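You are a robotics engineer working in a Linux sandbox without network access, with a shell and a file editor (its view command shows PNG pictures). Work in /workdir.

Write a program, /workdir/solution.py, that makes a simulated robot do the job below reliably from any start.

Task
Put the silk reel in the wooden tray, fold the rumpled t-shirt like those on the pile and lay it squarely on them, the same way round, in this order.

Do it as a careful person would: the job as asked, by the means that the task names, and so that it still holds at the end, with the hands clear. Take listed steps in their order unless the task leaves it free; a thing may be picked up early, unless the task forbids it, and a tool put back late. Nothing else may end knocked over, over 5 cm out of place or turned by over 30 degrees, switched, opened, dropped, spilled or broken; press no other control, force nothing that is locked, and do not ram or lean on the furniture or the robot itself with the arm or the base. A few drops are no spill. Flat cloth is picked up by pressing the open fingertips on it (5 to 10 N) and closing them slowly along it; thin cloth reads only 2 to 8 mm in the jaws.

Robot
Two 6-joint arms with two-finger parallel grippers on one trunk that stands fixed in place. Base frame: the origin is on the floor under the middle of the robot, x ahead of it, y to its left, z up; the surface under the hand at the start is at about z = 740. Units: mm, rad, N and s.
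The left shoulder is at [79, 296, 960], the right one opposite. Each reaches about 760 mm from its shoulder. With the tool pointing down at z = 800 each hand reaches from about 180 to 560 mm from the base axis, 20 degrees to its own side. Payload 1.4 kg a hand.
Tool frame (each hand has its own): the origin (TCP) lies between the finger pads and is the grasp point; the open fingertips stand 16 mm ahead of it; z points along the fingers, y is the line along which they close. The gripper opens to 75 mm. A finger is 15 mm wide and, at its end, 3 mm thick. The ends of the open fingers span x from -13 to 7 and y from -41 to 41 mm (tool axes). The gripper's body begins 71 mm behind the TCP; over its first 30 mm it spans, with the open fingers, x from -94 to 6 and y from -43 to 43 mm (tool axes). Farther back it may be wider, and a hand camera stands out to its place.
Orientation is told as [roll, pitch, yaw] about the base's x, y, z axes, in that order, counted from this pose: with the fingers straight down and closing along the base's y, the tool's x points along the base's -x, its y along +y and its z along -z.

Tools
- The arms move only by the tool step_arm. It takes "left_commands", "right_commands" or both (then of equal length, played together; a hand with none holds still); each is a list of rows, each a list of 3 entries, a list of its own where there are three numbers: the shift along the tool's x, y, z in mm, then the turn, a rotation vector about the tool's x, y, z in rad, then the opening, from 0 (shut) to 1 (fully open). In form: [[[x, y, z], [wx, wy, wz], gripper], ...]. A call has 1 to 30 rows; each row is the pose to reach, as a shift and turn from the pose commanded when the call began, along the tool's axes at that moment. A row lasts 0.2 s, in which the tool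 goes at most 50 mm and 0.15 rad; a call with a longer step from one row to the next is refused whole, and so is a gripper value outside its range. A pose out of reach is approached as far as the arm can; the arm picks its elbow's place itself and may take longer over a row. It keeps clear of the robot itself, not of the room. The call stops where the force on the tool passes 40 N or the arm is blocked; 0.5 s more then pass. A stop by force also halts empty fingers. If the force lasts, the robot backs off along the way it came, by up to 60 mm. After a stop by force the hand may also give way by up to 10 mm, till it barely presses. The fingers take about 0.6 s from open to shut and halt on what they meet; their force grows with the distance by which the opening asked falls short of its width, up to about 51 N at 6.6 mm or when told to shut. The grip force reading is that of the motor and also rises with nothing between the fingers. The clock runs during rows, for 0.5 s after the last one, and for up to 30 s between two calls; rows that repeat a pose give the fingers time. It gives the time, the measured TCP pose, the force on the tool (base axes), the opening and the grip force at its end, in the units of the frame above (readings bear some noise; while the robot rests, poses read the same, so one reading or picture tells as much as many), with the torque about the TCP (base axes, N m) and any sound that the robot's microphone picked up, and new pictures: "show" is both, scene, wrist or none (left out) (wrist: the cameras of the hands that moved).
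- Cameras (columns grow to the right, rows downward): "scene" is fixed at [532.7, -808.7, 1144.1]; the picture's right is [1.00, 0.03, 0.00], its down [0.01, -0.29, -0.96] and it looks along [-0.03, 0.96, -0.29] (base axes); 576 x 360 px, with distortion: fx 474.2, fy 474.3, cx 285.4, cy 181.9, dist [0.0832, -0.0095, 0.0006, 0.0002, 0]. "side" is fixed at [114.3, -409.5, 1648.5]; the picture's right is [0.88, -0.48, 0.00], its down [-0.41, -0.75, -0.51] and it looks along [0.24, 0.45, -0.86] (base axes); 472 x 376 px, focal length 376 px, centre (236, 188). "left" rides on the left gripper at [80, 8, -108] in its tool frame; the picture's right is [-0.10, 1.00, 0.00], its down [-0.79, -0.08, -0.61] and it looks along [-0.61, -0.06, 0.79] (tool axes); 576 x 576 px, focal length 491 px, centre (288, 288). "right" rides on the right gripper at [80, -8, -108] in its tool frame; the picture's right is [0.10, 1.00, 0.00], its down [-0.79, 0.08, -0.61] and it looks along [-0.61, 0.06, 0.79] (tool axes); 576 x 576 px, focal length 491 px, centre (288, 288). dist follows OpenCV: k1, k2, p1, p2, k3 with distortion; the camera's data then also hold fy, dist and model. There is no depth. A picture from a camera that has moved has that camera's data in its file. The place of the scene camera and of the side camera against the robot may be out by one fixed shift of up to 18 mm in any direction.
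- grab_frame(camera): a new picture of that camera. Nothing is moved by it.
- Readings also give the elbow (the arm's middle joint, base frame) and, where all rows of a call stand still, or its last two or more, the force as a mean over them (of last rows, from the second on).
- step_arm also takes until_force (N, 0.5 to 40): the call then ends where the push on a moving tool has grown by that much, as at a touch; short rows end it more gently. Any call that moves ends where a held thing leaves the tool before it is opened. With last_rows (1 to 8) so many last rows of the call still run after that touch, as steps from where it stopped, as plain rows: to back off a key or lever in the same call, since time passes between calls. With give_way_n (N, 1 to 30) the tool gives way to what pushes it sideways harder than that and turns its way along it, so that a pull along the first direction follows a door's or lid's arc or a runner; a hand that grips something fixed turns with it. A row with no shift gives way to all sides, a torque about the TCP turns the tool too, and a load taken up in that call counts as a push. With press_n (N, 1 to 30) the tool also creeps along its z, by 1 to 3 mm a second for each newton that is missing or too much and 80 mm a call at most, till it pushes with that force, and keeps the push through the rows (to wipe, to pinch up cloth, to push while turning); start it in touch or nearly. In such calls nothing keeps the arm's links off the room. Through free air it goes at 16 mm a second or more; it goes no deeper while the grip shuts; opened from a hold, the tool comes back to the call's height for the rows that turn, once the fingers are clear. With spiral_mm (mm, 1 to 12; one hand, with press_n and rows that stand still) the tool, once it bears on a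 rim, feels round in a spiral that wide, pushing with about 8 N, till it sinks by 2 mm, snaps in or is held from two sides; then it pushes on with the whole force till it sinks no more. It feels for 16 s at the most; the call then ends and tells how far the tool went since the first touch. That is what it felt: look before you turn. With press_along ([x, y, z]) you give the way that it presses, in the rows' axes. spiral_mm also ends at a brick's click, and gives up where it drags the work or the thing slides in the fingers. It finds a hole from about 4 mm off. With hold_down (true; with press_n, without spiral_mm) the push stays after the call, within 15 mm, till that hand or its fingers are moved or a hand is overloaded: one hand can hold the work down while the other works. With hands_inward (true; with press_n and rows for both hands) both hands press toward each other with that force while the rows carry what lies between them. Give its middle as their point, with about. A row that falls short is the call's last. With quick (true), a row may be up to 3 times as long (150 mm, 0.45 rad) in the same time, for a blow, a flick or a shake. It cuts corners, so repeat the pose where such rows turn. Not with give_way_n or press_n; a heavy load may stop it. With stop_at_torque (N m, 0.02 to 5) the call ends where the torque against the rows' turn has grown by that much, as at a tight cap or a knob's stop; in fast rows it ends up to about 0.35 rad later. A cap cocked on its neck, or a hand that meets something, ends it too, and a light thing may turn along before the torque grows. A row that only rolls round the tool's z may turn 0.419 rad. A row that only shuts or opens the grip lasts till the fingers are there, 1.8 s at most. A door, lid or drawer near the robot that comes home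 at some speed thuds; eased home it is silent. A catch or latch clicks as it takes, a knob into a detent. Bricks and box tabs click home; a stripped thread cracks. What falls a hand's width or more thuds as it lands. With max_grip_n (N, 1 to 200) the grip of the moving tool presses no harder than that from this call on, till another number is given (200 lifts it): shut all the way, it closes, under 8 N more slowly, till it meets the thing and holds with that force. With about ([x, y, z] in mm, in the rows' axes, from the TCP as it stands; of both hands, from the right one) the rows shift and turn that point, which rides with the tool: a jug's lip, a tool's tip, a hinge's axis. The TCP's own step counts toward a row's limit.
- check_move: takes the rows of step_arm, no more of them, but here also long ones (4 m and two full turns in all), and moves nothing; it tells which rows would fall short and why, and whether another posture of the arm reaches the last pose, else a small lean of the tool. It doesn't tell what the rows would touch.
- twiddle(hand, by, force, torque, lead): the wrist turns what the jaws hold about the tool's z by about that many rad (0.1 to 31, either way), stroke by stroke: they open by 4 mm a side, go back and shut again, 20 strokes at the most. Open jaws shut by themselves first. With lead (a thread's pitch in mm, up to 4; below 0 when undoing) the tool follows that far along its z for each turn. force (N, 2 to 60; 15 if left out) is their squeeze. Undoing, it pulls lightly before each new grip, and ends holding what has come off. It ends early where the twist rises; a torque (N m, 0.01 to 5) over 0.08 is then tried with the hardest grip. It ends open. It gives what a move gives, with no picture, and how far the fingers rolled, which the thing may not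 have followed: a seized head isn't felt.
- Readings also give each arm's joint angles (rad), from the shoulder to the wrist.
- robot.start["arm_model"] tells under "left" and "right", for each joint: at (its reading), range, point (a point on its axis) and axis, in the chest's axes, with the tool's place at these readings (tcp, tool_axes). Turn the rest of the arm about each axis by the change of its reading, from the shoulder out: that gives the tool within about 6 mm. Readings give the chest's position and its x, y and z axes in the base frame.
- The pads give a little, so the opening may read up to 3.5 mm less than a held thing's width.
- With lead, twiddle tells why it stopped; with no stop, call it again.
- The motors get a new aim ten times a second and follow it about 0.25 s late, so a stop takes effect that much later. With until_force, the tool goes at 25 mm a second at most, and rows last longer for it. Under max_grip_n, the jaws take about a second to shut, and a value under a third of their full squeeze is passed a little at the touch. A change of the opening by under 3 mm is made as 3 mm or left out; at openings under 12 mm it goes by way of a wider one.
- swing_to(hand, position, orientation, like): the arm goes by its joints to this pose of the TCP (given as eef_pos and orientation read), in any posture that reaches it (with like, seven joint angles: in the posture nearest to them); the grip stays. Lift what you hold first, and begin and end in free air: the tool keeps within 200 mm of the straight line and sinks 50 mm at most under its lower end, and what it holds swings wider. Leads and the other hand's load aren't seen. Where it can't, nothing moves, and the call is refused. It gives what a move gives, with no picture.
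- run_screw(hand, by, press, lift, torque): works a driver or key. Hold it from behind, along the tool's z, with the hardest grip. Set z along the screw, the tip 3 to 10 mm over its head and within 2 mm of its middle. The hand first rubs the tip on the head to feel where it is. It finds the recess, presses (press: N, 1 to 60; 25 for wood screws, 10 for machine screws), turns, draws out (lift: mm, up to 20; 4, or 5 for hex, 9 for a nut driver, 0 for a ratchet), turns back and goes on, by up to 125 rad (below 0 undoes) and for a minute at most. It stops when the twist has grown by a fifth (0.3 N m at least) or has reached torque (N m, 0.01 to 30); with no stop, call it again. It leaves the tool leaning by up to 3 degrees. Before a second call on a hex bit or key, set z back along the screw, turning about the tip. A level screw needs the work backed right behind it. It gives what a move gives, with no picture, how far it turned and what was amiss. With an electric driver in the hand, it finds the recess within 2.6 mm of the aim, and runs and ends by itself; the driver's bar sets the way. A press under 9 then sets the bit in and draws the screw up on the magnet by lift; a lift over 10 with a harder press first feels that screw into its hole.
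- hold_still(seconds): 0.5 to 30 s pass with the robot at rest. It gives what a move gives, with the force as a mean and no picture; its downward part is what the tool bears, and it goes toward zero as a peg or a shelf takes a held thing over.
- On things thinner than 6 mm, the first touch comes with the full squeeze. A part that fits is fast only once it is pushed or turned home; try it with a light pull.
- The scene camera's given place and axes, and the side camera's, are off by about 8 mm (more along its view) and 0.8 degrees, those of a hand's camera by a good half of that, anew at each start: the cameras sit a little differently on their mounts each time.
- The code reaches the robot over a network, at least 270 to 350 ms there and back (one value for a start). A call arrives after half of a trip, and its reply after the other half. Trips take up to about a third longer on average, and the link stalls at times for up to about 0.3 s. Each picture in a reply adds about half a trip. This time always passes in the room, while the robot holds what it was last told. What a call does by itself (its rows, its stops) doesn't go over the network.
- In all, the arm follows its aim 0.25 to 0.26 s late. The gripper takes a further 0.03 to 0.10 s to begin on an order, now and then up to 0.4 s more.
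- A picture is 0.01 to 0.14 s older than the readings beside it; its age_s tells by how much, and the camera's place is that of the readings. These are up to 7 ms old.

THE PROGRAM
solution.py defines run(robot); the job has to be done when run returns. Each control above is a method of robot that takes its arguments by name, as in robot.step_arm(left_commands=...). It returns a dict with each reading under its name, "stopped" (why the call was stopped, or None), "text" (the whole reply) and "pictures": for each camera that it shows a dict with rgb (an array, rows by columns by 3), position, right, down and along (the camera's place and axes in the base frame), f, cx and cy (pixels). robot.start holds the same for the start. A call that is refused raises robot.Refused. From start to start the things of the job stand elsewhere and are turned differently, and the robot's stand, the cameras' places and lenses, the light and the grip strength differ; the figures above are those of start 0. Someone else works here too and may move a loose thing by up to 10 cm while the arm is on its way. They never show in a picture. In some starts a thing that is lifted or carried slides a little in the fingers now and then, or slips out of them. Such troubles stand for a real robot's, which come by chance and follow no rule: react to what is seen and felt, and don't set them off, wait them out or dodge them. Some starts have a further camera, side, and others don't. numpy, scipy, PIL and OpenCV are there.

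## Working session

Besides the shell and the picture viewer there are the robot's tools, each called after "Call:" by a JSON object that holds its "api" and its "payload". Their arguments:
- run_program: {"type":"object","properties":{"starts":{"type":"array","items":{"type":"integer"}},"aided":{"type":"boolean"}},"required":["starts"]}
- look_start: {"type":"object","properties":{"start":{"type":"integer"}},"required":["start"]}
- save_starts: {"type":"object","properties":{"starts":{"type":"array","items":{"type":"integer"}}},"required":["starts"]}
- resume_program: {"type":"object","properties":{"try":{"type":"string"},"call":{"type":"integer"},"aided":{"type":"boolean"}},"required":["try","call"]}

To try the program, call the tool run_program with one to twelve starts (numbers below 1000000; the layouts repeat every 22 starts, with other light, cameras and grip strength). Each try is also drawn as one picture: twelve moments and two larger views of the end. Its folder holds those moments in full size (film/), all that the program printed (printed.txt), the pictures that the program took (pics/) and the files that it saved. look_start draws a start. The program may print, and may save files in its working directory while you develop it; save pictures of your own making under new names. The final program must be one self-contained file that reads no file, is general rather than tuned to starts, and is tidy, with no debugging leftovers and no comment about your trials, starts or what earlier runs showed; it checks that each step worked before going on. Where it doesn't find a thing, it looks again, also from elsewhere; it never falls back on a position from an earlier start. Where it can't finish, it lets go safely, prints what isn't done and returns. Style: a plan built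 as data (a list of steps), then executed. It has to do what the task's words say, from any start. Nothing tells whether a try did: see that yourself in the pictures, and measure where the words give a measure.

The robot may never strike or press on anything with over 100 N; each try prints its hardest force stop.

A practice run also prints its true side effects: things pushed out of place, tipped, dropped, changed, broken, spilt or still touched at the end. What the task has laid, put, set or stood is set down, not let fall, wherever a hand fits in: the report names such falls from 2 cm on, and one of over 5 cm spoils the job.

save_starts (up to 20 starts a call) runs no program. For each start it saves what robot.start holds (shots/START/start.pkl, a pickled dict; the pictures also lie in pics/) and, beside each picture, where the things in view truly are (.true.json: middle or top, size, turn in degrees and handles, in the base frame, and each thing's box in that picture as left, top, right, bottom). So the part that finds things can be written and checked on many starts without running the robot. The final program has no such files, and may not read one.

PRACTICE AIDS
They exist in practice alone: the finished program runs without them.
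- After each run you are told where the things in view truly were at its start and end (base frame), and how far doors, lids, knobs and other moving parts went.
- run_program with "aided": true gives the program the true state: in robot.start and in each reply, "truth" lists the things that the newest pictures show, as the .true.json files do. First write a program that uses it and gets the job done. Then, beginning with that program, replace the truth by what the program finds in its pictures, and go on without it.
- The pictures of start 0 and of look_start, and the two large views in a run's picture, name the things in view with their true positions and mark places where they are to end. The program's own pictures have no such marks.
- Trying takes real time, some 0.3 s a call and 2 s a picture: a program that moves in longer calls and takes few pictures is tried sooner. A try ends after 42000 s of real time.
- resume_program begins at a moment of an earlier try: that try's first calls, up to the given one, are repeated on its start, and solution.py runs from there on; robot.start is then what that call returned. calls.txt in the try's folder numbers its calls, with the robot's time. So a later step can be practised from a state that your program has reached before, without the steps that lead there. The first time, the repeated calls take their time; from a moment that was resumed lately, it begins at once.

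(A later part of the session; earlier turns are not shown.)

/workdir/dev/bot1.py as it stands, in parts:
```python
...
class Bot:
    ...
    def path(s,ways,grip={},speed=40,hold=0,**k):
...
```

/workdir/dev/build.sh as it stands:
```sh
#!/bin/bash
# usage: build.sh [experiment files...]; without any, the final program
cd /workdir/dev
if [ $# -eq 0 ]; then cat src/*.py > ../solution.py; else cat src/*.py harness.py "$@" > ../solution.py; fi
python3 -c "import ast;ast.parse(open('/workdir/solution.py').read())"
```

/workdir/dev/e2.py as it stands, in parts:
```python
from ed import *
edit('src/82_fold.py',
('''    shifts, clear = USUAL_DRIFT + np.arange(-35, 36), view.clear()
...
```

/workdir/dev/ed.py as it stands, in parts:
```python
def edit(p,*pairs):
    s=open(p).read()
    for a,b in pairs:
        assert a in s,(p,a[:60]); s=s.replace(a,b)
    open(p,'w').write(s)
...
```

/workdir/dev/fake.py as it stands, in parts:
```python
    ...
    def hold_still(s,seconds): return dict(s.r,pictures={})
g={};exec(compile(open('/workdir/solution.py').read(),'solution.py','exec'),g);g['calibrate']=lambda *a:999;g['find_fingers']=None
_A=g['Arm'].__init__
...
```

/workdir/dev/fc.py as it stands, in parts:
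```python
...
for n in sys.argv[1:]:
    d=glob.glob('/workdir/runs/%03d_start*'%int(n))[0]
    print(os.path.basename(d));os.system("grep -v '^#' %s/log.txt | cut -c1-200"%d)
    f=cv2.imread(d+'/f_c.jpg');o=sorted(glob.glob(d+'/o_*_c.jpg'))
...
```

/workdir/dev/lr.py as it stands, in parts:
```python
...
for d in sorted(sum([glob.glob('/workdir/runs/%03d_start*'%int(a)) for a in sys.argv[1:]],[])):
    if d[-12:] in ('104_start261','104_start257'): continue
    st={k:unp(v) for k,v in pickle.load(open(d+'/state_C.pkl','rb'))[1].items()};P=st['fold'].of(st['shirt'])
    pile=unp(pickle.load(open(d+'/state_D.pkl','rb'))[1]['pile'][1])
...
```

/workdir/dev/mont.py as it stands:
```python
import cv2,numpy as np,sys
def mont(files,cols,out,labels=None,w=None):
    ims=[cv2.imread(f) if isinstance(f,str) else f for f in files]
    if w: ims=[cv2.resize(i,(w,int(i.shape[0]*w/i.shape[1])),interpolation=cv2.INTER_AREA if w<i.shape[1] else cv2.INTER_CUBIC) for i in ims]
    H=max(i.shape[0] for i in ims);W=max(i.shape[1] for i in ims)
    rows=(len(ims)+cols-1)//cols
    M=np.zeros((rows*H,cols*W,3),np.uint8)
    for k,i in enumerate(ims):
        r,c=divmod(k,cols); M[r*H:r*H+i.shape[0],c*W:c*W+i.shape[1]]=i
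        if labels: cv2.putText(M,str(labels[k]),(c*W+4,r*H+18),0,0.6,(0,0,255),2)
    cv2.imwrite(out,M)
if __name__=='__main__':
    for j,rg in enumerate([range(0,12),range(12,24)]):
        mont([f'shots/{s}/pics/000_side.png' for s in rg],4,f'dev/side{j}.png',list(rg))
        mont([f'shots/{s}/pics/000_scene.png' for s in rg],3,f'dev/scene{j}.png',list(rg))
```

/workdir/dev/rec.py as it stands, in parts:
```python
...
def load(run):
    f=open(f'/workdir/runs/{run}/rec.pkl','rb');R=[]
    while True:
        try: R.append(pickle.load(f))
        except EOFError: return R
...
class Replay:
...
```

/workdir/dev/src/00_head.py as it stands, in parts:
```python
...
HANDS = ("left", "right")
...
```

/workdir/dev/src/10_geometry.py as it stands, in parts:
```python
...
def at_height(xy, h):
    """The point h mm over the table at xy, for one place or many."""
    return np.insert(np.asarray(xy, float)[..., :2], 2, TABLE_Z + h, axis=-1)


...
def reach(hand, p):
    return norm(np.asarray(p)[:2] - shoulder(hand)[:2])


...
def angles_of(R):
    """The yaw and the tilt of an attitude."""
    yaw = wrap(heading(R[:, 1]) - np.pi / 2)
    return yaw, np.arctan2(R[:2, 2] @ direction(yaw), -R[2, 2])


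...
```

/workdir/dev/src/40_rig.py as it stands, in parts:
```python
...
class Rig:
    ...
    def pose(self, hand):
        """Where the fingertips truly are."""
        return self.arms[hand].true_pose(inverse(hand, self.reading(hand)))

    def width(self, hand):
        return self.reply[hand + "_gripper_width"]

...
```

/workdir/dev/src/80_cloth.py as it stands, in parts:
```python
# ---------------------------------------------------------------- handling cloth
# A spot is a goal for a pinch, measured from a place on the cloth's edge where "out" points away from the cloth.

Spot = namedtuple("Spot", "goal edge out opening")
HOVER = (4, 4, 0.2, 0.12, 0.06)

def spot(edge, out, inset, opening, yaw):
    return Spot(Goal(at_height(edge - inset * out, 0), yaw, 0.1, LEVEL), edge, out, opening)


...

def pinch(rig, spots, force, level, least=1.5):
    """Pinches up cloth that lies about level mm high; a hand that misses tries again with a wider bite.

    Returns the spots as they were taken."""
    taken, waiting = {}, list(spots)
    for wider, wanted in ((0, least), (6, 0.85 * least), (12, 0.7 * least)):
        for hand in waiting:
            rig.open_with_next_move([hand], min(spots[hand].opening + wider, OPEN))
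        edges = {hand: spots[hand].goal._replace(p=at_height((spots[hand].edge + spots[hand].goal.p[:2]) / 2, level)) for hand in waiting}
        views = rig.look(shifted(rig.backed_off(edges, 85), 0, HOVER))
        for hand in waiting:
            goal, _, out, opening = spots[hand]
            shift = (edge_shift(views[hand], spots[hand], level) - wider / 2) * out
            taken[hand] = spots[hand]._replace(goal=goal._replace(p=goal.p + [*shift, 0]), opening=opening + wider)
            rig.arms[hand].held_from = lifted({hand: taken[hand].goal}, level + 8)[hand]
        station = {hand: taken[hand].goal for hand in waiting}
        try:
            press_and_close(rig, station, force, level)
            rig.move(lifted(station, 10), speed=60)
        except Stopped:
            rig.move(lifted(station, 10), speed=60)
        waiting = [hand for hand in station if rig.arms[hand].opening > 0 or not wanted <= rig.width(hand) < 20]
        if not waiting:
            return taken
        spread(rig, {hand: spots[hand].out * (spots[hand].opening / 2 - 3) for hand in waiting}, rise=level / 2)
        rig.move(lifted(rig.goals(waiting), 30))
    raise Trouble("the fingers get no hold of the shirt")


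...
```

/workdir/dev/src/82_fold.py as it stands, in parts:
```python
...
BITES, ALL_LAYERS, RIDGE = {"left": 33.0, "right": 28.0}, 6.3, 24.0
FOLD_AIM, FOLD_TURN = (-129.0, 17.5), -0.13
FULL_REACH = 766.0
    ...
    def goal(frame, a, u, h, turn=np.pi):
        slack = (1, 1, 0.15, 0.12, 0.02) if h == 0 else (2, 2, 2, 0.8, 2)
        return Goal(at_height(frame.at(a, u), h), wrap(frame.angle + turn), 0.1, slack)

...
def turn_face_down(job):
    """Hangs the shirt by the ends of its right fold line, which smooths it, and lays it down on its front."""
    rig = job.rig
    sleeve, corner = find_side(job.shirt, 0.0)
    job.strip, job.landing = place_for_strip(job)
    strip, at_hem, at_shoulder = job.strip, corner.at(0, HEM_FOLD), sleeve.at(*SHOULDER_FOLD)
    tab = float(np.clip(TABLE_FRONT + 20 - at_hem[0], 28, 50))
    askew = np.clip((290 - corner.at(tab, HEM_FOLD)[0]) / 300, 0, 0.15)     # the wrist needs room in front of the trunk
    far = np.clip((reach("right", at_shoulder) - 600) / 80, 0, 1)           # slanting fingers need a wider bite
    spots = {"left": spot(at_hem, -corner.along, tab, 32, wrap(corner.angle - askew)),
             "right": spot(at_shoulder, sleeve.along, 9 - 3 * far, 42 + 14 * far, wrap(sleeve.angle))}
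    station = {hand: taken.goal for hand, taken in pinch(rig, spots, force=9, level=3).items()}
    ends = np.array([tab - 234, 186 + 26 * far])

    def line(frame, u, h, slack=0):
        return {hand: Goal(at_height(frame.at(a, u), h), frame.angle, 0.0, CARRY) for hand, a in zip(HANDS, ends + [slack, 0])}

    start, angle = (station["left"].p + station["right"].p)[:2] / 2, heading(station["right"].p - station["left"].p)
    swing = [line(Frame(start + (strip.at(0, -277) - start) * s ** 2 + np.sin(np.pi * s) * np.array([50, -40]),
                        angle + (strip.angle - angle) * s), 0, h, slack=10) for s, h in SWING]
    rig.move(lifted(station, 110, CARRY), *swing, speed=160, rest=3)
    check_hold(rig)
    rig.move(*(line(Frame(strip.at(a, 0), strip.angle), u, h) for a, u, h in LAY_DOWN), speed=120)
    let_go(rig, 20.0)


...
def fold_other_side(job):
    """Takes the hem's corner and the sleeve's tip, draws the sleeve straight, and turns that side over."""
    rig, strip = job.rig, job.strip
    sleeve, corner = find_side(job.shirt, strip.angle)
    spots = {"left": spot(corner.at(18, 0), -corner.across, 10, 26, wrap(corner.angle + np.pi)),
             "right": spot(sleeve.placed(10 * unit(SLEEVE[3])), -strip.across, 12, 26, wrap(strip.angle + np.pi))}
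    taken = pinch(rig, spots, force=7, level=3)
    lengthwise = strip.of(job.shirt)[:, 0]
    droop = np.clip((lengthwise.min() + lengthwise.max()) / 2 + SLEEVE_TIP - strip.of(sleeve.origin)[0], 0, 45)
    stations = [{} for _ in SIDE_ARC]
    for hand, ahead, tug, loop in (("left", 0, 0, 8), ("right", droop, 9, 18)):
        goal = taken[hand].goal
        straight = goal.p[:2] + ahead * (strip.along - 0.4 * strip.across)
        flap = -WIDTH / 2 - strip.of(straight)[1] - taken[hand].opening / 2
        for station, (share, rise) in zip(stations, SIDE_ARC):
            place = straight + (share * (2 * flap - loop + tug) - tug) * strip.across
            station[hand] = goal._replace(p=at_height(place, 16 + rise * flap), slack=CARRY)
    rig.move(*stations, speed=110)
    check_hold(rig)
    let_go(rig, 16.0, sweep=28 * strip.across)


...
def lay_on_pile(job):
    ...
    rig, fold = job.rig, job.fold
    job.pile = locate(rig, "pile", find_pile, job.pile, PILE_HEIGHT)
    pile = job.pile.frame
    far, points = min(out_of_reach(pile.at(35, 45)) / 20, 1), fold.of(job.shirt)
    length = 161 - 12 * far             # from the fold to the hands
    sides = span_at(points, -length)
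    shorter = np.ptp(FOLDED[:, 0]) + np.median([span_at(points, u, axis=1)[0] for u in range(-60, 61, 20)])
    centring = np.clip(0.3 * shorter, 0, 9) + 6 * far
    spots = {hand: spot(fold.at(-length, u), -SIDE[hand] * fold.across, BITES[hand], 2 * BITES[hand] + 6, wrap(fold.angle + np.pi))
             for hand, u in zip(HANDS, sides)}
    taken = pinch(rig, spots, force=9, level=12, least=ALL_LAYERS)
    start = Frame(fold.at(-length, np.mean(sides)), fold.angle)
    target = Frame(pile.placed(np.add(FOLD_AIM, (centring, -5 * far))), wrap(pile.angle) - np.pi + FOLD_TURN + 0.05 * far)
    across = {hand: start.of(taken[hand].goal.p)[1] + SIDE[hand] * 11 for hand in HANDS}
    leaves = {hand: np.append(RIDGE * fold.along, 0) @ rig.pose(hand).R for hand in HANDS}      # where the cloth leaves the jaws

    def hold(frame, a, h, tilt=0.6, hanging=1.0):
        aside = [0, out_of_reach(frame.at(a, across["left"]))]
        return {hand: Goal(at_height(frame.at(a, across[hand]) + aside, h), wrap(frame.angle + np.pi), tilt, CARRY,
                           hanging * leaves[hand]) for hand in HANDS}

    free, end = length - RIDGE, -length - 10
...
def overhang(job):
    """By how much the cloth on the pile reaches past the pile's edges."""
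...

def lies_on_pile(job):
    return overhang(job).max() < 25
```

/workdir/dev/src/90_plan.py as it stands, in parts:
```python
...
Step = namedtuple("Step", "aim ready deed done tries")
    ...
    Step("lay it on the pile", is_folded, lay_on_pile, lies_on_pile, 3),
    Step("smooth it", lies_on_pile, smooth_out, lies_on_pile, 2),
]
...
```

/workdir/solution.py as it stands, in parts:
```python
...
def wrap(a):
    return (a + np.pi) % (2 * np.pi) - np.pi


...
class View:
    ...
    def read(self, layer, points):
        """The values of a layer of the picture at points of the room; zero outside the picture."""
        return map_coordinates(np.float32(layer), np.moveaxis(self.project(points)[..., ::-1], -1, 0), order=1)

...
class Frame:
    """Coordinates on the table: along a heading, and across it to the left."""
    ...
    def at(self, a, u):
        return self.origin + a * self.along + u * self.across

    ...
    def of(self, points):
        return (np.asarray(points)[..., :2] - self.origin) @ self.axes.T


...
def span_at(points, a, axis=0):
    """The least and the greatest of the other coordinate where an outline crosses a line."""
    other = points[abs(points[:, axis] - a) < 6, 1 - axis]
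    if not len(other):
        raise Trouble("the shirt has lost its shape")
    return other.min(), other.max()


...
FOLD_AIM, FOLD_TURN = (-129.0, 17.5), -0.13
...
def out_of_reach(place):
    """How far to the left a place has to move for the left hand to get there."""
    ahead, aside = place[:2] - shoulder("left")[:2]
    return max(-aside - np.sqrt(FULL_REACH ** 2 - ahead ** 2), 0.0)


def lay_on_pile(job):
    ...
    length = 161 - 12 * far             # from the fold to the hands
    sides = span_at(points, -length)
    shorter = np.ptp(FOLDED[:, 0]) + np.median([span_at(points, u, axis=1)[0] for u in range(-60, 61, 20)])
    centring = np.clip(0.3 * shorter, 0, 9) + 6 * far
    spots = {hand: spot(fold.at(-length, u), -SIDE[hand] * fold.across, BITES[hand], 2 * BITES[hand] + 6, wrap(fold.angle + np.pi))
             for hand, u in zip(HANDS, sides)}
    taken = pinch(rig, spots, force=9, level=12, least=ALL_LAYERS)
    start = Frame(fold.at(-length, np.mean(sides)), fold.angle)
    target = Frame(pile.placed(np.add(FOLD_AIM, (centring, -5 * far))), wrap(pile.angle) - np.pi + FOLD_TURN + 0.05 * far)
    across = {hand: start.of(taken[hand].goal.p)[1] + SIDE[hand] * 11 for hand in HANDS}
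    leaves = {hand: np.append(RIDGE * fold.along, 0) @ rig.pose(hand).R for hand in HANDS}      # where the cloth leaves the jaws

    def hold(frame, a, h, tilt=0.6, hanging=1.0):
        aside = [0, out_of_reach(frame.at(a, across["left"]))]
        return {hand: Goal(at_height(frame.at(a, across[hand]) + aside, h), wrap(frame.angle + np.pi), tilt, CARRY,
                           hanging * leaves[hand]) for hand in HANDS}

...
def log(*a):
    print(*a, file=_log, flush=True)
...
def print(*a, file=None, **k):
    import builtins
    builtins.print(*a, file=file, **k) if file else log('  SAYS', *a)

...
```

View /workdir/dev/t2.png

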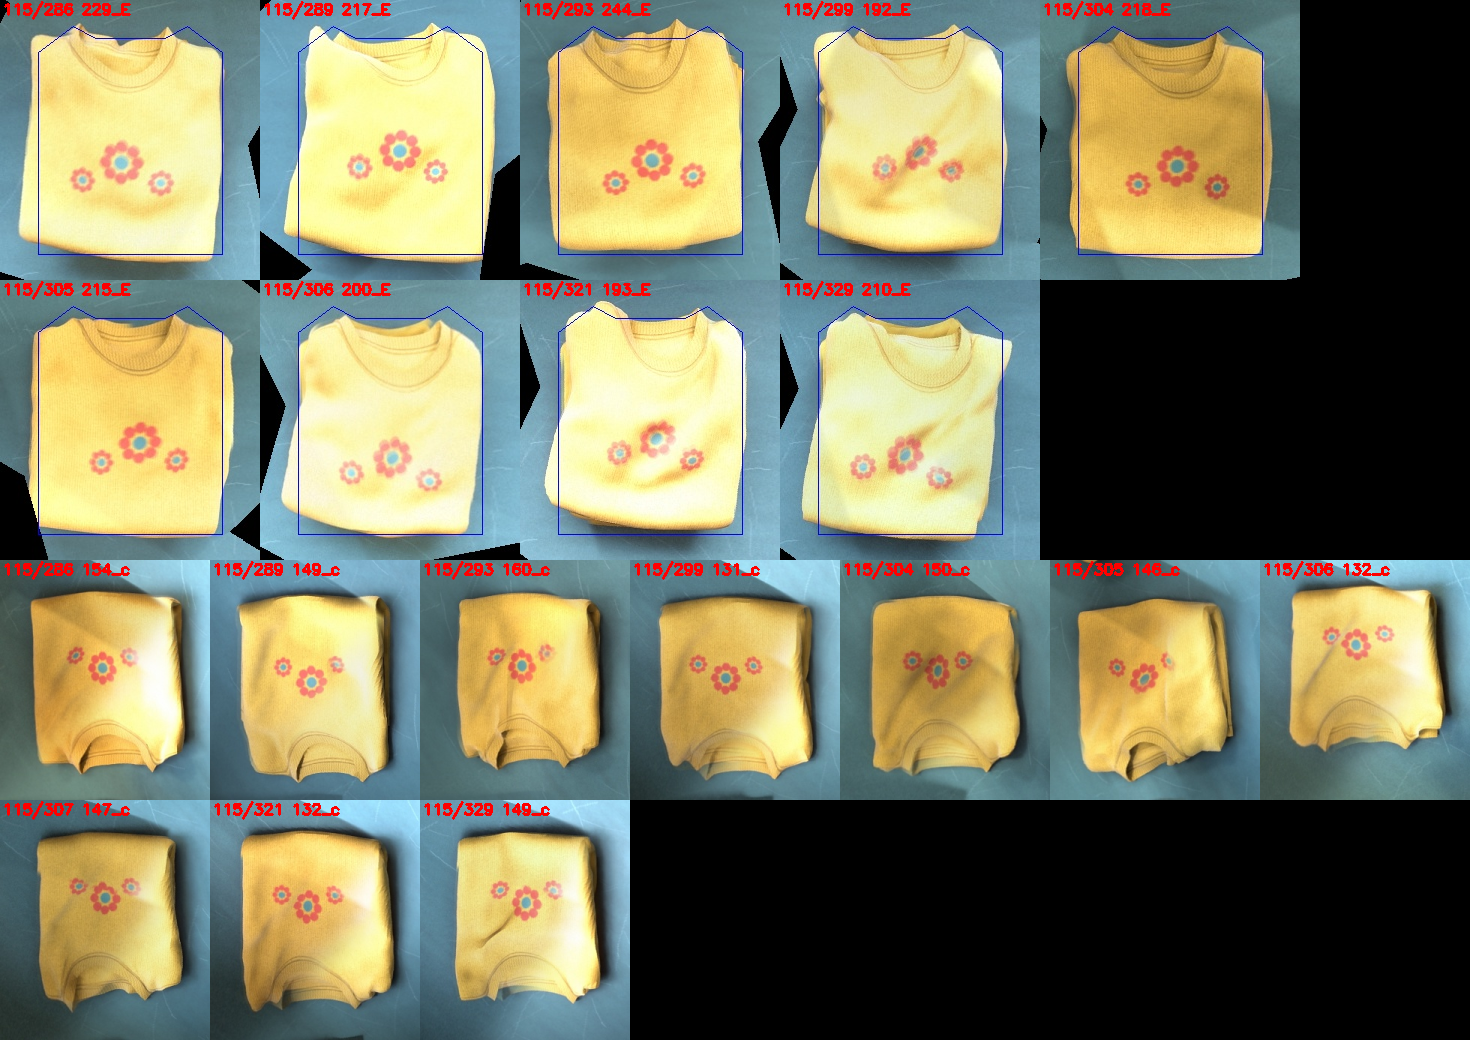

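```bash
cd /workdir/dev; cat > lr2.py <<'E'
from rec import *
import re,json
def unp(x): return Frame(*x[1:]) if isinstance(x,tuple) and x[0]=='F' else x
rows=[];names=[]
for d in sorted(sum([glob.glob('/workdir/runs/%03d_start*'%int(a)) for a in sys.argv[1:]],[])):
    if d[-12:] in ('104_start261','104_start257','097_start241') or not os.path.exists(d+'/state_C.pkl'): continue
    st={k:unp(v) for k,v in pickle.load(open(d+'/state_C.pkl','rb'))[1].items()};F=st['fold'];P=F.of(st['shirt']);pile=unp(st['pile'][1])
    L=open(d+'/log.txt').read();L=L[L.index('\nD t'):].split('\n');l=[l for l in L if l.startswith('  exam D')][0];p=[l for l in L if l.startswith('  pinch')][0]
    g=lambda k:np.array(json.loads(re.search(k+r' (\S+)',l).group(1)))
    B=g('box');B=B[np.argsort(B[:,0])];f=B[:2][np.argsort(-B[:2,1])];s=B[2:][np.argsort(-B[2:,1])];n=g('neck')
    off=np.array([json.loads(x) for x in re.findall(r'off(\S+)',p)]);an=np.array([json.loads(x) for x in re.findall(r'ang(\S+)',p)])
    src=open(d+'/solution.py').read();ax,ay,turn=map(float,re.search(r'FOLD_AIM, FOLD_TURN = \((\S+), (\S+)\), (\S+)',src).groups());far=min(out_of_reach(pile.at(35,45))/20,1)
    if '-5 * far' in src: ay-=5*far;turn+=.05*far
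    al=-off[:,:2]@F.along;ye=an[:,0]-np.degrees(wrap(F.angle+np.pi))
    skew=np.mean(span_at(P,-30))-np.mean(span_at(P,-161))
    ang=np.degrees(np.arctan2(*(s.mean(0)-f.mean(0))[::-1]));fa=np.degrees(np.arctan2(f[1,0]-f[0,0],f[0,1]-f[1,1]))
    rows.append([al[1]-al[0],ye[0],ye[1],off[1,2]-off[0,2],far,skew,f[:,1].mean()-ay,s[:,1].mean()-ay-200*turn,ang-np.degrees(turn),fa-np.degrees(turn)]);names.append(d[-12:])
R=np.array(rows)
for i in np.argsort(R[:,0]): print(names[i][:3]+'/'+names[i][-3:],np.round(R[i]).astype(int).tolist())
np.set_printoptions(precision=2,suppress=True)
print('delta yl yr dz far skew | uf us ang fa');print(R.mean(0),R.std(0));print(np.corrcoef(R.T)[:6,6:])
for cols in ([0],[0,5],[0,4,5],[0,2,3,4,5]):
    X=np.c_[np.ones(len(R)),R[:,cols]];print(cols)
    for k in range(6,10): c=np.linalg.lstsq(X,R[:,k],rcond=None)[0];print(' ',k,c,'%.1f'%(R[:,k]-X@c).std())
E
python3 lr2.py 97 104 105 115
```

```text
105/266 [-7, 8, 0, -5, 0, 2, -34, 6, 12, 10]
104/247 [-7, 11, 6, 1, 0, 1, -24, 22, 13, 5]
104/255 [-6, 11, -3, 1, 1, 5, -24, -4, 6, 5]
097/238 [-6, 11, 0, 0, 0, 2, -22, 8, 9, 3]
115/293 [-6, 12, 8, 2, 0, -1, -20, 20, 12, 12]
097/222 [-5, 7, 6, 3, 0, 1, -24, 20, 13, 2]
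115/306 [-5, 9, -5, 4, 0, -4, -8, -2, 2, 3]
105/261 [-5, 10, 1, 4, 0, -5, -22, 18, 11, 9]
104/249 [-5, 10, -5, -1, 0, 0, -18, 16, 10, 2]
104/259 [-4, 7, 2, 3, 0, 4, -20, 14, 10, 7]
097/237 [-4, 4, 2, -1, 0, 8, -34, 28, 18, 7]
105/282 [-3, 11, 2, 3, 0, -2, -19, 15, 10, 7]
105/281 [-3, 11, -2, 1, 0, 4, -24, 10, 10, 4]
104/252 [-3, 9, 13, 4, 0, -1, -28, 18, 13, 8]
115/304 [-3, 9, 4, 4, 0, 2, -23, 10, 10, 8]
104/263 [-3, 8, -11, 2, 1, 0, -10, 4, 4, -2]
115/305 [-3, 7, 2, 6, 0, -3, -18, 10, 8, 7]
115/321 [-2, 17, -8, 2, 1, -2, -10, 4, 4, 1]
115/299 [-2, 19, -6, -1, 1, -2, -7, 12, 6, 0]
097/228 [-2, 8, 0, 1, 0, -2, -16, 6, 6, 3]
105/257 [-2, 3, 0, 2, 0, -1, -15, 16, 9, 3]
097/234 [-2, 4, 0, 2, 0, 0, -17, 20, 10, 3]
104/262 [-2, 7, -2, 1, 0, 8, -20, 0, 6, 0]
097/233 [-1, 19, -6, -3, 1, -5, -19, 24, 13, 7]
105/249 [-1, 4, 1, -2, 0, -1, -22, 8, 9, 5]
105/264 [-1, 8, -1, -1, 0, 3, -18, 16, 9, 3]
097/223 [-1, 11, 0, 3, 0, 3, -20, 13, 9, 2]
104/253 [-1, 2, 2, -1, 0, -1, -11, 2, 4, 2]
105/284 [0, 10, -11, 4, 0, -1, -16, 3, 5, 5]
105/273 [0, 6, -6, -2, 0, 3, -13, 14, 8, 2]
097/236 [0, 22, -9, 1, 0, -5, -8, 14, 6, -1]
115/289 [1, 9, 1, 4, 0, -2, -11, 8, 5, 0]
097/239 [1, 7, -11, -1, 0, 6, -20, 10, 9, 6]
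115/329 [1, 9, -15, 10, 1, -4, 4, -8, -4, 1]
105/277 [2, 14, -5, -1, 1, -2, -14, 12, 7, 7]
097/220 [2, 11, -8, 1, 0, -4, -20, 2, 6, 5]
105/265 [2, 3, -8, 2, 0, -3, -20, 22, 12, 9]
097/221 [3, 2, -2, 4, 0, 3, -17, 12, 8, 3]
115/286 [3, 11, -4, 1, 0, -2, -6, 16, 7, 1]
104/251 [3, 4, 2, 1, 0, -2, -11, 10, 6, -1]
105/285 [3, 11, -18, 5, 1, 1, 4, 5, 0, 0]
115/307 [5, 11, -16, 7, 1, -3, 12, -4, -5, -3]
104/242 [5, 14, -11, 3, 0, 1, -12, 10, 6, 3]
delta yl yr dz far skew | uf us ang fa
[ -1.47   9.38  -2.76   1.7    0.21  -0.04 -16.19  10.77   7.7    3.93] [3.15 4.38 6.53 2.75 0.41 3.34 8.91 8.02 4.34 3.37]
[[ 0.62 -0.24 -0.51 -0.44]
 [ 0.24 -0.01 -0.15 -0.12]
 [-0.68  0.5   0.69  0.47]
 [ 0.49 -0.34 -0.49 -0.19]
 [ 0.53 -0.37 -0.53 -0.32]
 [-0.43  0.07  0.29  0.08]]
[0]
  6 [-13.6    1.76] 7.0
  7 [ 9.89 -0.6 ] 7.8
  8 [ 6.66 -0.71] 3.7
  9 [ 3.24 -0.47] 3.0
[0, 5]
  6 [-13.9    1.58  -0.83] 6.4
  7 [ 9.91 -0.59  0.05] 7.8
  8 [ 6.75 -0.65  0.25] 3.6
  9 [ 3.24 -0.47 -0.02] 3.0
[0, 4, 5]
  6 [-15.91   1.43   8.61  -0.65] 5.4
  7 [11.5  -0.47 -6.83 -0.09] 7.3
  8 [ 7.84 -0.57 -4.65  0.15] 3.1
  9 [ 3.74 -0.43 -2.17 -0.06] 2.9
[0, 2, 3, 4, 5]
  6 [-18.62   0.86  -0.39   0.88   5.32  -0.52] 4.7
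  7 [14.78  0.33  0.59 -0.88 -2.   -0.2 ] 6.5
  8 [ 9.63 -0.16  0.29 -0.53 -2.24  0.08] 2.6
  9 [ 4.25 -0.29  0.12 -0.1  -1.24 -0.07] 2.9
```

```bash
cd /workdir/dev; sed -i 's/^for cols in .*/for cols in ([2],[2,4],[0,2,4],[2,3,4]):/' lr2.py; python3 lr2.py 97 104 105 115 | tail -20; cat src/10_geometry.py | sed -n 1,60p
```

```text
[2]
  6 [-18.74  -0.92] 6.6
  7 [12.47  0.62] 6.9
  8 [8.96 0.46] 3.1
  9 [4.6  0.24] 3.0
[2, 4]
  6 [-19.3   -0.76   4.86] 6.3
  7 [12.77  0.52 -2.67] 6.9
  8 [ 9.23  0.38 -2.28] 3.0
  9 [ 4.68  0.22 -0.7 ] 3.0
[0, 2, 4]
  6 [-16.86   1.18  -0.35   6.9 ] 5.6
  7 [13.12  0.17  0.58 -2.38] 6.9
  8 [ 8.6  -0.3   0.28 -2.81] 3.0
  9 [ 4.08 -0.29  0.12 -1.21] 2.9
[2, 3, 4]
  6 [-21.02  -0.69   1.19   4.37] 5.5
  7 [13.86  0.48 -0.76 -2.36] 6.6
  8 [10.07  0.35 -0.59 -2.04] 2.6
  9 [ 4.87  0.21 -0.13 -0.65] 2.9

# ---------------------------------------------------------------- geometry and kinematics

Pose = namedtuple("Pose", "p R")
DOWN = np.diag([-1.0, 1.0, -1.0])
TIP = np.array([-2.0, 0.0, 16.0])            # middle between the fingertips, from the TCP in tool axes
WRIST_TO_TIP = TIP + [44.0, 0.0, 166.3]
UPPER_ARM, FOREARM = 264.0, np.hypot(245.0, 60.0)
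LINK_OFFSETS = np.array([(0, 0, 0), (20, 0, 0), (0, 0, UPPER_ARM), (245, 0, 60), (0, 0, -74), (0, 0, 0)])
JOINT_AXES = (2, 1, 1, 1, 0, 2)
JOINT_ZEROS = np.array([0, 0, -np.pi / 2, -np.pi / 2, 0, 0])
JOINT_LOW = np.array([-2.55, -1.50, 0.30, -1.55, -1.55, -2.07])
JOINT_HIGH = np.array([2.55, 2.02, 3.02, 1.55, 1.55, 2.07])


def turned(axis, angle):
    """The turn about a base axis (0, 1 or 2), for one angle or an array of them."""
    i, j = (axis + 1) % 3, (axis + 2) % 3
    R = np.zeros(np.shape(angle) + (3, 3))
    R[..., axis, axis] = 1
    R[..., i, i] = R[..., j, j] = np.cos(angle)
    R[..., j, i], R[..., i, j] = np.sin(angle), -np.sin(angle)
    return R


def rotvec(R):
    return Rotation.from_matrix(R).as_rotvec()


def norm(v):
    return float(np.linalg.norm(v))


def unit(v):
    return np.asarray(v, float) / max(norm(v), 1e-9)


def wrap(a):
    return (a + np.pi) % (2 * np.pi) - np.pi


def heading(v):
    return np.arctan2(np.asarray(v)[..., 1], np.asarray(v)[..., 0])


def direction(a):
    return np.array([np.cos(a), np.sin(a)])


def resampled(track, times, new_times):
    return np.column_stack([np.interp(new_times, times, column) for column in np.transpose(track)])


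def at_height(xy, h):
    """The point h mm over the table at xy, for one place or many."""
    return np.insert(np.asarray(xy, float)[..., :2], 2, TABLE_Z + h, axis=-1)


def shoulder(hand):
    return np.array([60.0, 300.0 * SIDE[hand], 960.0])
```

```bash
cd /workdir/dev; python3 - <<'E'
s=open('lr2.py').read()
s=s.replace("    skew=np.mean(span_at","""    k=[int(x.split()[0].strip('#')) for x in L[L.index(p):] if 'step_arm' in x][0];rp=Replay(os.path.basename(d));rp.rig.reply=rp.R[k][2];Q={h:rp.rig.pose(h) for h in HANDS}
    ye=np.array([ye[1],np.degrees(wrap(angles_of(Q['right'].R)[0]-F.angle-np.pi))]);al=[-Q[h].p[:2]@F.along for h in HANDS];off=np.array([Q[h].p for h in HANDS])
    skew=np.mean(span_at""").replace("for i in np.argsort(R[:,0])","for i in np.argsort(R[:,2])[:8]").replace("([2],[2,4],[0,2,4],[2,3,4])","([0,4],[2,4],[0,2,4],[1,4])")
open('lr3.py','w').write(s)
E
time python3 lr3.py 97 104 105 115
```

```text
105/285 [6, -18, -17, 2, 1, 1, 4, 5, 0, 0]
115/307 [5, -16, -16, 4, 1, -3, 12, -4, -5, -3]
115/329 [5, -15, -14, 5, 1, -4, 4, -8, -4, 1]
104/242 [5, -11, -12, 2, 0, 1, -12, 10, 6, 3]
097/239 [3, -11, -11, 5, 0, 6, -20, 10, 9, 6]
105/284 [3, -11, -11, 2, 0, -1, -16, 3, 5, 5]
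104/263 [-1, -11, -11, -1, 1, 0, -10, 4, 4, -2]
105/265 [2, -8, -8, 0, 0, -3, -20, 22, 12, 9]
delta yl yr dz far skew | uf us ang fa
[  1.54  -2.76  -2.71  -0.96   0.21  -0.04 -16.19  10.77   7.7    3.93] [2.25 6.53 6.17 2.9  0.41 3.34 8.91 8.02 4.34 3.37]
[[ 0.53 -0.19 -0.43 -0.4 ]
 [-0.68  0.5   0.69  0.47]
 [-0.67  0.51  0.69  0.47]
 [ 0.46 -0.35 -0.47 -0.16]
 [ 0.53 -0.37 -0.53 -0.32]
 [-0.43  0.07  0.29  0.08]]
[0, 4]
  6 [-21.75   2.06  11.36] 6.0
  7 [13.27 -0.64 -7.24] 7.3
  8 [10.11 -0.81 -5.57] 3.2
  9 [ 5.38 -0.59 -2.59] 2.9
[2, 4]
  6 [-19.37  -0.79   4.9 ] 6.4
  7 [12.84  0.57 -2.54] 6.9
  8 [ 9.27  0.41 -2.25] 3.0
  9 [ 4.7   0.23 -0.71] 3.0
[0, 2, 4]
  6 [-21.41   1.55  -0.47   7.5 ] 5.6
  7 [12.86 -0.01  0.56 -2.57] 6.9
  8 [ 9.89 -0.47  0.31 -3.04] 2.9
  9 [ 5.28 -0.44  0.14 -1.45] 2.8
[1, 4]
  6 [-19.3   -0.76   4.86] 6.3
  7 [12.77  0.52 -2.67] 6.9
  8 [ 9.23  0.38 -2.28] 3.0
  9 [ 4.68  0.22 -0.7 ] 3.0
real	0m5.501s
user	0m3.369s
sys	0m1.125s
```

```bash
cd /workdir/dev; python3 - <<'E'
from ed import *
edit('src/80_cloth.py',
('''# A spot is a goal for a pinch, measured from a place on the cloth's edge where "out" points away from the cloth.
''','''# A spot is a goal for a pinch, measured from a place on the cloth's edge where "out" points away from the cloth.
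# The jaws start at its opening, and hold all layers there if they end no narrower than its least width.
'''),
('"goal edge out opening")','"goal edge out opening least")'),
('def spot(edge, out, inset, opening, yaw):','def spot(edge, out, inset, opening, yaw, least=1.5):'),
('LEVEL), edge, out, opening)','LEVEL), edge, out, opening, least)'),
('def pinch(rig, spots, force, level, least=1.5):','def pinch(rig, spots, force, level):'),
('for wider, wanted in ((0, least), (6, 0.85 * least), (12, 0.7 * least)):','for wider, share in ((0, 1.0), (6, 0.93), (12, 0.7)):'),
('goal, _, out, opening = spots[hand]','goal, _, out, opening, _ = spots[hand]'),
('''        edges = {hand: spots[hand].goal._replace(p=at_height((spots[hand].edge + spots[hand].goal.p[:2]) / 2, level)) for hand in waiting}
''','''        edges = {hand: spots[hand].goal._replace(p=at_height((spots[hand].edge + spots[hand].goal.p[:2]) / 2, level))
                 for hand in waiting}
'''),
('''[hand for hand in station if rig.arms[hand].opening > 0 or not wanted <= rig.width(hand) < 20]''',
'''[hand for hand in station
                   if rig.arms[hand].opening > 0 or not share * spots[hand].least <= rig.width(hand) < 20]'''))
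edit('src/82_fold.py',
('tab, 32, wrap(corner.angle - askew)),','tab, 32, wrap(corner.angle - askew), least=2.25),'),
('-strip.across, 12, 26, wrap(strip.angle + np.pi))}','-strip.across, 14, 30, wrap(strip.angle + np.pi))}'),
('''BITES[hand], 2 * BITES[hand] + 6, wrap(fold.angle + np.pi))
             for hand, u in zip(HANDS, sides)}
    taken = pinch(rig, spots, force=9, level=12, least=ALL_LAYERS)
''','''BITES[hand], 2 * BITES[hand] + 6,
                        wrap(fold.angle + np.pi), ALL_LAYERS) for hand, u in zip(HANDS, sides)}
    taken = pinch(rig, spots, force=9, level=12)
    # A shirt hangs aslant from a right hand that took it askew, or from a left hand at the end of its reach.
    aslant = np.clip(wrap(angles_of(rig.pose("right").R)[0] - fold.angle - np.pi), -0.35, 0.2) - 0.12 * far
'''),
('(centring, -5 * far))), wrap(pile.angle) - np.pi + FOLD_TURN + 0.05 * far)','(centring, 47 * aslant))), wrap(pile.angle) - np.pi + FOLD_TURN - 0.4 * aslant)'),
('(-129.0, 17.5), -0.13','(-129.0, 18.5), -0.14'),
('''def lies_on_pile(job):
    return overhang(job).max() < 25''','''def lies_on_pile(job):
    return overhang(job).max() < 45


def lies_squarely(job):
    return overhang(job).max() < 25'''))
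edit('src/90_plan.py',('Step("smooth it", lies_on_pile, smooth_out, lies_on_pile, 2)','Step("smooth it so that it lies squarely", lies_on_pile, smooth_out, lies_squarely, 2)'))
E
./build.sh x1.py; for s in 0 21; do (timeout 550 python3 fake.py $s; grep -v '^#' /tmp/dry_start$s/log.txt | grep -i 'SAYS\|Error\|Trace\|FAIL\|spread\|^E' | cut -c1-150; tail -1 /tmp/dry_start$s/log.txt) & done; wait; grep 'STATE\|pinch' ../runs/115_start290/log.txt | cut -c1-60; grep -n -B12 'pinch l+14' ../runs/115_start290/log.txt | cut -c1-100; nproc
```

```text
  spread ['left', 'right'] l off[2,0,-4] ang[-8,28,-20] w7.2 r off[3,-1,-1] ang[-15,19,13] w7.2
E t 0.0
#STATE E 229
  spread ['left'] l off[2,1,-4] ang[4,62,-65] w7.2 r off[3,-1,-3] ang[3,25,0] w7.2
  spread ['right'] l off[2,1,0] ang[3,52,-50] w50.0 r off[1,-4,-3] ang[-1,24,-4] w7.2
E t 0.0
#STATE E 218
#STATE S 18
#STATE R 95
  pinch l+14 r+2 l off[1,-2,6] ang[-24,-6,0] w2.0 r off[-1,0
#STATE A 121
70-#91 step_arm real 2 t 143.6 w 75.0 74.8  
71-#93 step_arm real 2 t 146.2 w 75.0 74.8  
72-#95 step_arm real 2 t 149.9 w 75.0 74.8  
73-  seen 5 area 97 a -181..193 [-76,100] [-106,136] [-228,214] [-110,102] sides [225,367,290,321] t
74-#STATE R 95
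75-A t 149.9
76-  place -125 [540,70] hem to 5
77-#98 step_arm real 3 t 161.3 w 31.7 45.8  
78-#100 step_arm real 3 t 163.8 w 31.7 45.8  
79-#102 step_arm real 8 t 165.2 w 31.7 45.8  
80-#103 step_arm real 40 t 167.3 w 31.5 45.8  
81-#104 step_arm real 66 t 170.3 w 2.0 2.9  
82:  pinch l+14 r+2 l off[1,-2,6] ang[-24,-6,0] w2.0 r off[-1,0,-2] ang[3,32,0] w2.9
2
```

```bash
cd /workdir/dev; echo "115_start290 R AB TRIES=1" > queue.txt; grep matches ../runs/115_start290/log.txt
```

```text
  matches 489 room 686 670 True
```

Call:
{"api": "resume_program", "payload": {"try": "115_start290", "call": 95, "aided": true}}

```text
start 290: the program ran to its end; ended at 205 s after 37 calls; force stops 0; side effects: none; picture: runs/116_start290/film.png
truly, at the start (base frame, mm): silk reel middle [546.0, -260.0, 761.0], turned -134.0 degrees; wooden tray top [341.0, 524.0, 744.0], turned -113.0 degrees; rumpled t-shirt middle [418.0, 123.0, 748.0], its own corners (two of the hem, then the upper outer ends) [[343.0, 274.0, 742.0], [220.0, 50.0, 742.0], [465.0, -115.0, 743.0], [471.0, 323.0, 741.0]], the middle of its top edge [593.0, 118.0, 742.0], 67% lying open; folded yellow t-shirt middle [338.0, -267.0, 771.0], turned -89.0 degrees; folded yellow t-shirt middle [349.0, -274.0, 750.0], turned -91.0 degrees; neck disc middle [319.0, -555.0, 744.0], turned -90.0 degrees; wooden tray middle [341.0, 524.0, 750.0], turned -113.0 degrees
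truly, at the end (base frame, mm): silk reel middle [326.0, 513.0, 766.0], turned 3.0 degrees; wooden tray top [341.0, 524.0, 744.0], turned -113.0 degrees; rumpled t-shirt middle [421.0, 119.0, 749.0], its own corners (two of the hem, then the upper outer ends) [[341.0, 273.0, 742.0], [213.0, 66.0, 742.0], [509.0, -106.0, 742.0], [472.0, 323.0, 741.0]], the middle of its top edge [592.0, 94.0, 742.0], 68% lying open; folded yellow t-shirt middle [338.0, -267.0, 771.0], turned -89.0 degrees; folded yellow t-shirt middle [349.0, -274.0, 750.0], turned -91.0 degrees
```

```bash
cd /workdir/dev; ./build.sh; grep -v '^#' ../runs/116_start290/log.txt | cut -c1-170; python3 - <<'E'
import glob,cv2,numpy as np
d='/workdir/runs/116_start290/'
f=sorted(glob.glob(d+'p_*_Al.jpg'))+sorted(glob.glob(d+'o_*_[sab].jpg'))
ims=[cv2.imread(p) for p in f];cv2.imwrite('t.png',np.hstack([cv2.resize(i,(i.shape[1]*360//i.shape[0],360)) for i in ims]))
E
```

```text
115_start290 R TRIES=1 
  matches 99 room 686 670 True
A t 152.5
  place -125 [540,70] hem to 5
  pinch l+14 r+2 l off[3,-2,6] ang[-24,-6,0] w2.2 r off[0,2,-2] ang[3,32,0] w4.4
  spread ['left'] l off[-2,2,0] ang[-22,-6,0] w2.2 r off[1,-1,0] ang[4,32,0] w2.9
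  SAYS Could not lay the t-shirt face down with one side folded in: the edge of the shirt is not where it was.
27 step_arm real 25 t 194.6 w 58.1 2.9 stopped in row 6 (right hand): the force on the tool changed by as much as was asked; the commanded pose now lies on the row's line
31 step_arm real 25 t 199.2 w 58.1 2.9 stopped in row 5 (right hand): the force on the tool changed by as much as was asked; the commanded pose now lies on the row's line
  FAILED
```

View /workdir/dev/t.png

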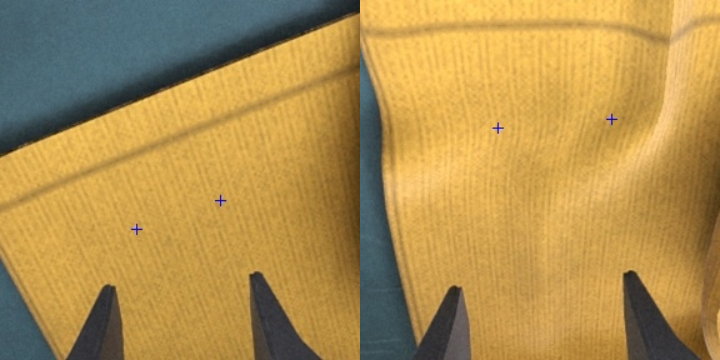

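```bash
cd /workdir/dev; cat rec.py; cp ../runs/115_start290/cal.pkl ../runs/116_start290/; python3 - <<'E'
from rec import *
rp=Replay('116_start290')
for i,(n,k,r) in enumerate(rp.R[:26]):
    if n=='step_arm':
        rp.rig.reply=r;print(i,r['t'],*[(rp.rig.pose(h).p.round(),np.degrees([*angles_of(rp.rig.pose(h).R),np.arcsin(rp.rig.pose(h).R[2,1])]).round(),rp.rig.width(h)) for h in HANDS],r['left_force'],list(r['pictures']))
print({h:a.errors for h,a in rp.rig.arms.items()})
V=[i for i,(n,k,r) in enumerate(rp.R) if n=='step_arm' and r['pictures']]
cv2.imwrite('t.png',np.hstack([cv2.imdecode(rp.R[i][2]['pictures']['left']['rgb'],1)[...,::-1] for i in V]))
E
```

```text
import glob,pickle,time,sys,os
exec(''.join(open(f).read() for f in sorted(glob.glob('/workdir/dev/src/[0-8]*.py'))))
np.set_printoptions(precision=2,suppress=True,linewidth=170)
from mont import mont
def load(run):
    f=open(f'/workdir/runs/{run}/rec.pkl','rb');R=[]
    while True:
        try: R.append(pickle.load(f))
        except EOFError: return R
def decoded(r):
    r=dict(r);r['pictures']={n:{**p,'rgb':cv2.imdecode(p['rgb'],1)} for n,p in r['pictures'].items()};return r
class Fake: pass
class Replay:
    def __init__(s,run,n=8):
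        s.R=load(run);f=Fake();f.start=decoded(s.R[0][2]);s.rig=Rig(f)
        if os.path.exists(f'/workdir/runs/{run}/cal.pkl'):
            for h,(e,c) in pickle.load(open(f'/workdir/runs/{run}/cal.pkl','rb')).items(): s.rig.arms[h].errors,s.rig.arms[h].clear=e,c
        else: calibrate(s.rig.arms,s.views(range(n)))
    def views(s,idx):
        V=[]
        for i in idx:
            if 'left_eef_pos' in s.R[i][2]: s.rig.reply=decoded(s.R[i][2]);V+=s.rig.views()
        return V
def ortho(views,x0,x1,y0,y1,step=1.0,h=2.0,grid=50):
    size=(int((x1-x0)/step),int((y1-y0)/step));acc=np.zeros(size[::-1]+(3,),'f4');W=np.zeros(size[::-1],'f4')
    for v in views:
        d=v.depths(h);w=cv2.distanceTransform(np.pad(v.arm.clear[1:-1,1:-1],1),cv2.DIST_L2,3).clip(0,40)/40*(300/d)**4
        w=v.warp(w.astype('f4'),(x0,y0),size,step,h)**2;acc+=v.warp(v.rgb,(x0,y0),size,step,h)*w[...,None];W+=w
    im=(acc/(W[...,None]+1e-12)).astype('u1')[...,::-1].transpose(1,0,2)[::-1,::-1].copy()
    if grid:
        for x in range(int(np.ceil(x0/grid)*grid),x1,grid):
            r=int((x1-x)/step)-1;im[r,::4]=255;cv2.putText(im,str(x),(2,r-2),0,.4,(255,255,255))
        for y in range(int(np.ceil(y0/grid)*grid),y1,grid):
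            c=int((y1-y)/step)-1;im[::4,c]=255;cv2.putText(im,str(y),(c+2,12),0,.4,(255,255,255))
    return im
5 163.3 (array([266.,  97., 825.]), array([-32.,  -6.,   4.]), 31.7) (array([529.,  34., 817.]), array([ 7., 26.,  1.]), 45.8) [-2.6, 0.7, 1.1] ['right', 'left']
7 165.9 (array([261., 102., 753.]), array([-21.,  -5.,   0.]), 31.7) (array([571.,  39., 753.]), array([ 7., 32.,  0.]), 45.8) [-3.4, 2.8, 1.6] []
9 167.4 (array([263.,  99., 748.]), array([-24.,  -6.,  -0.]), 31.7) (array([572.,  37., 741.]), array([ 3., 32.,  0.]), 45.8) [-2.7, 2.9, 6.2] []
10 169.4 (array([264.,  99., 746.]), array([-24.,  -6.,  -0.]), 31.5) (array([571.,  36., 738.]), array([ 3., 32., -0.]), 45.8) [1.5, -1.2, 17.8] []
11 177.3 (array([263.,  99., 746.]), array([-24.,  -6.,  -0.]), 2.2) (array([573.,  39., 738.]), array([ 3., 32.,  0.]), 4.4) [0.0, -0.6, 16.1] []
13 180.2 (array([258., 103., 750.]), array([-22.,  -6.,   0.]), 2.2) (array([573.,  37., 750.]), array([ 4., 32.,  0.]), 2.9) [2.7, -1.6, -0.5] []
14 181.4 (array([258., 104., 750.]), array([-22.,  -6.,   0.]), 18.0) (array([573.,  37., 751.]), array([ 4., 32.,  0.]), 2.9) [1.5, -2.5, -0.6] []
16 183.3 (array([248., 104., 752.]), array([-23.,  -8.,  -0.]), 49.9) (array([571.,  38., 746.]), array([ 0., 33.,  0.]), 2.9) [-0.4, 0.9, 0.5] []
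18 185.1 (array([248., 104., 781.]), array([-16.,   4.,  -0.]), 49.9) (array([572.,  36., 746.]), array([12., 30.,  0.]), 2.9) [4.6, -3.4, -0.8] []
20 187.2 (array([268.,  97., 827.]), array([-18.,  15.,  -2.]), 38.1) (array([574.,  37., 752.]), array([11., 30.,  0.]), 2.9) [1.0, 0.2, -2.2] ['right', 'left']
21 188.9 (array([268.,  96., 828.]), array([-19.,  15.,  -2.]), 58.1) (array([574.,  37., 752.]), array([11., 30.,  0.]), 2.9) [-0.4, 0.3, -2.2] []
23 190.7 (array([268.,  98., 916.]), array([-18.,  16.,  -6.]), 58.1) (array([572.,  37., 749.]), array([ 3., 33., -0.]), 2.9) [-1.2, -0.7, -2.5] []
25 192.3 (array([268.,  98., 915.]), array([-18.,  12.,  -5.]), 58.1) (array([569.,  37., 786.]), array([ 3., 33., -0.]), 2.9) [-2.8, 0.7, -1.4] []
{'left': array([ 0.  , -0.  , -0.  ,  0.04,  0.02, -0.03, -0.  ,  0.  ,  0.01, -1.65, -0.06, -1.7 , -0.  , -0.  ,  0.  ]), 'right': array([-0.  , -0.01, -0.  , -0.07,  0.04,  0.05,  0.  ,  0.  ,  0.01, -2.71,  0.55, -3.03, -0.  , -0.01, -0.  ])}
```

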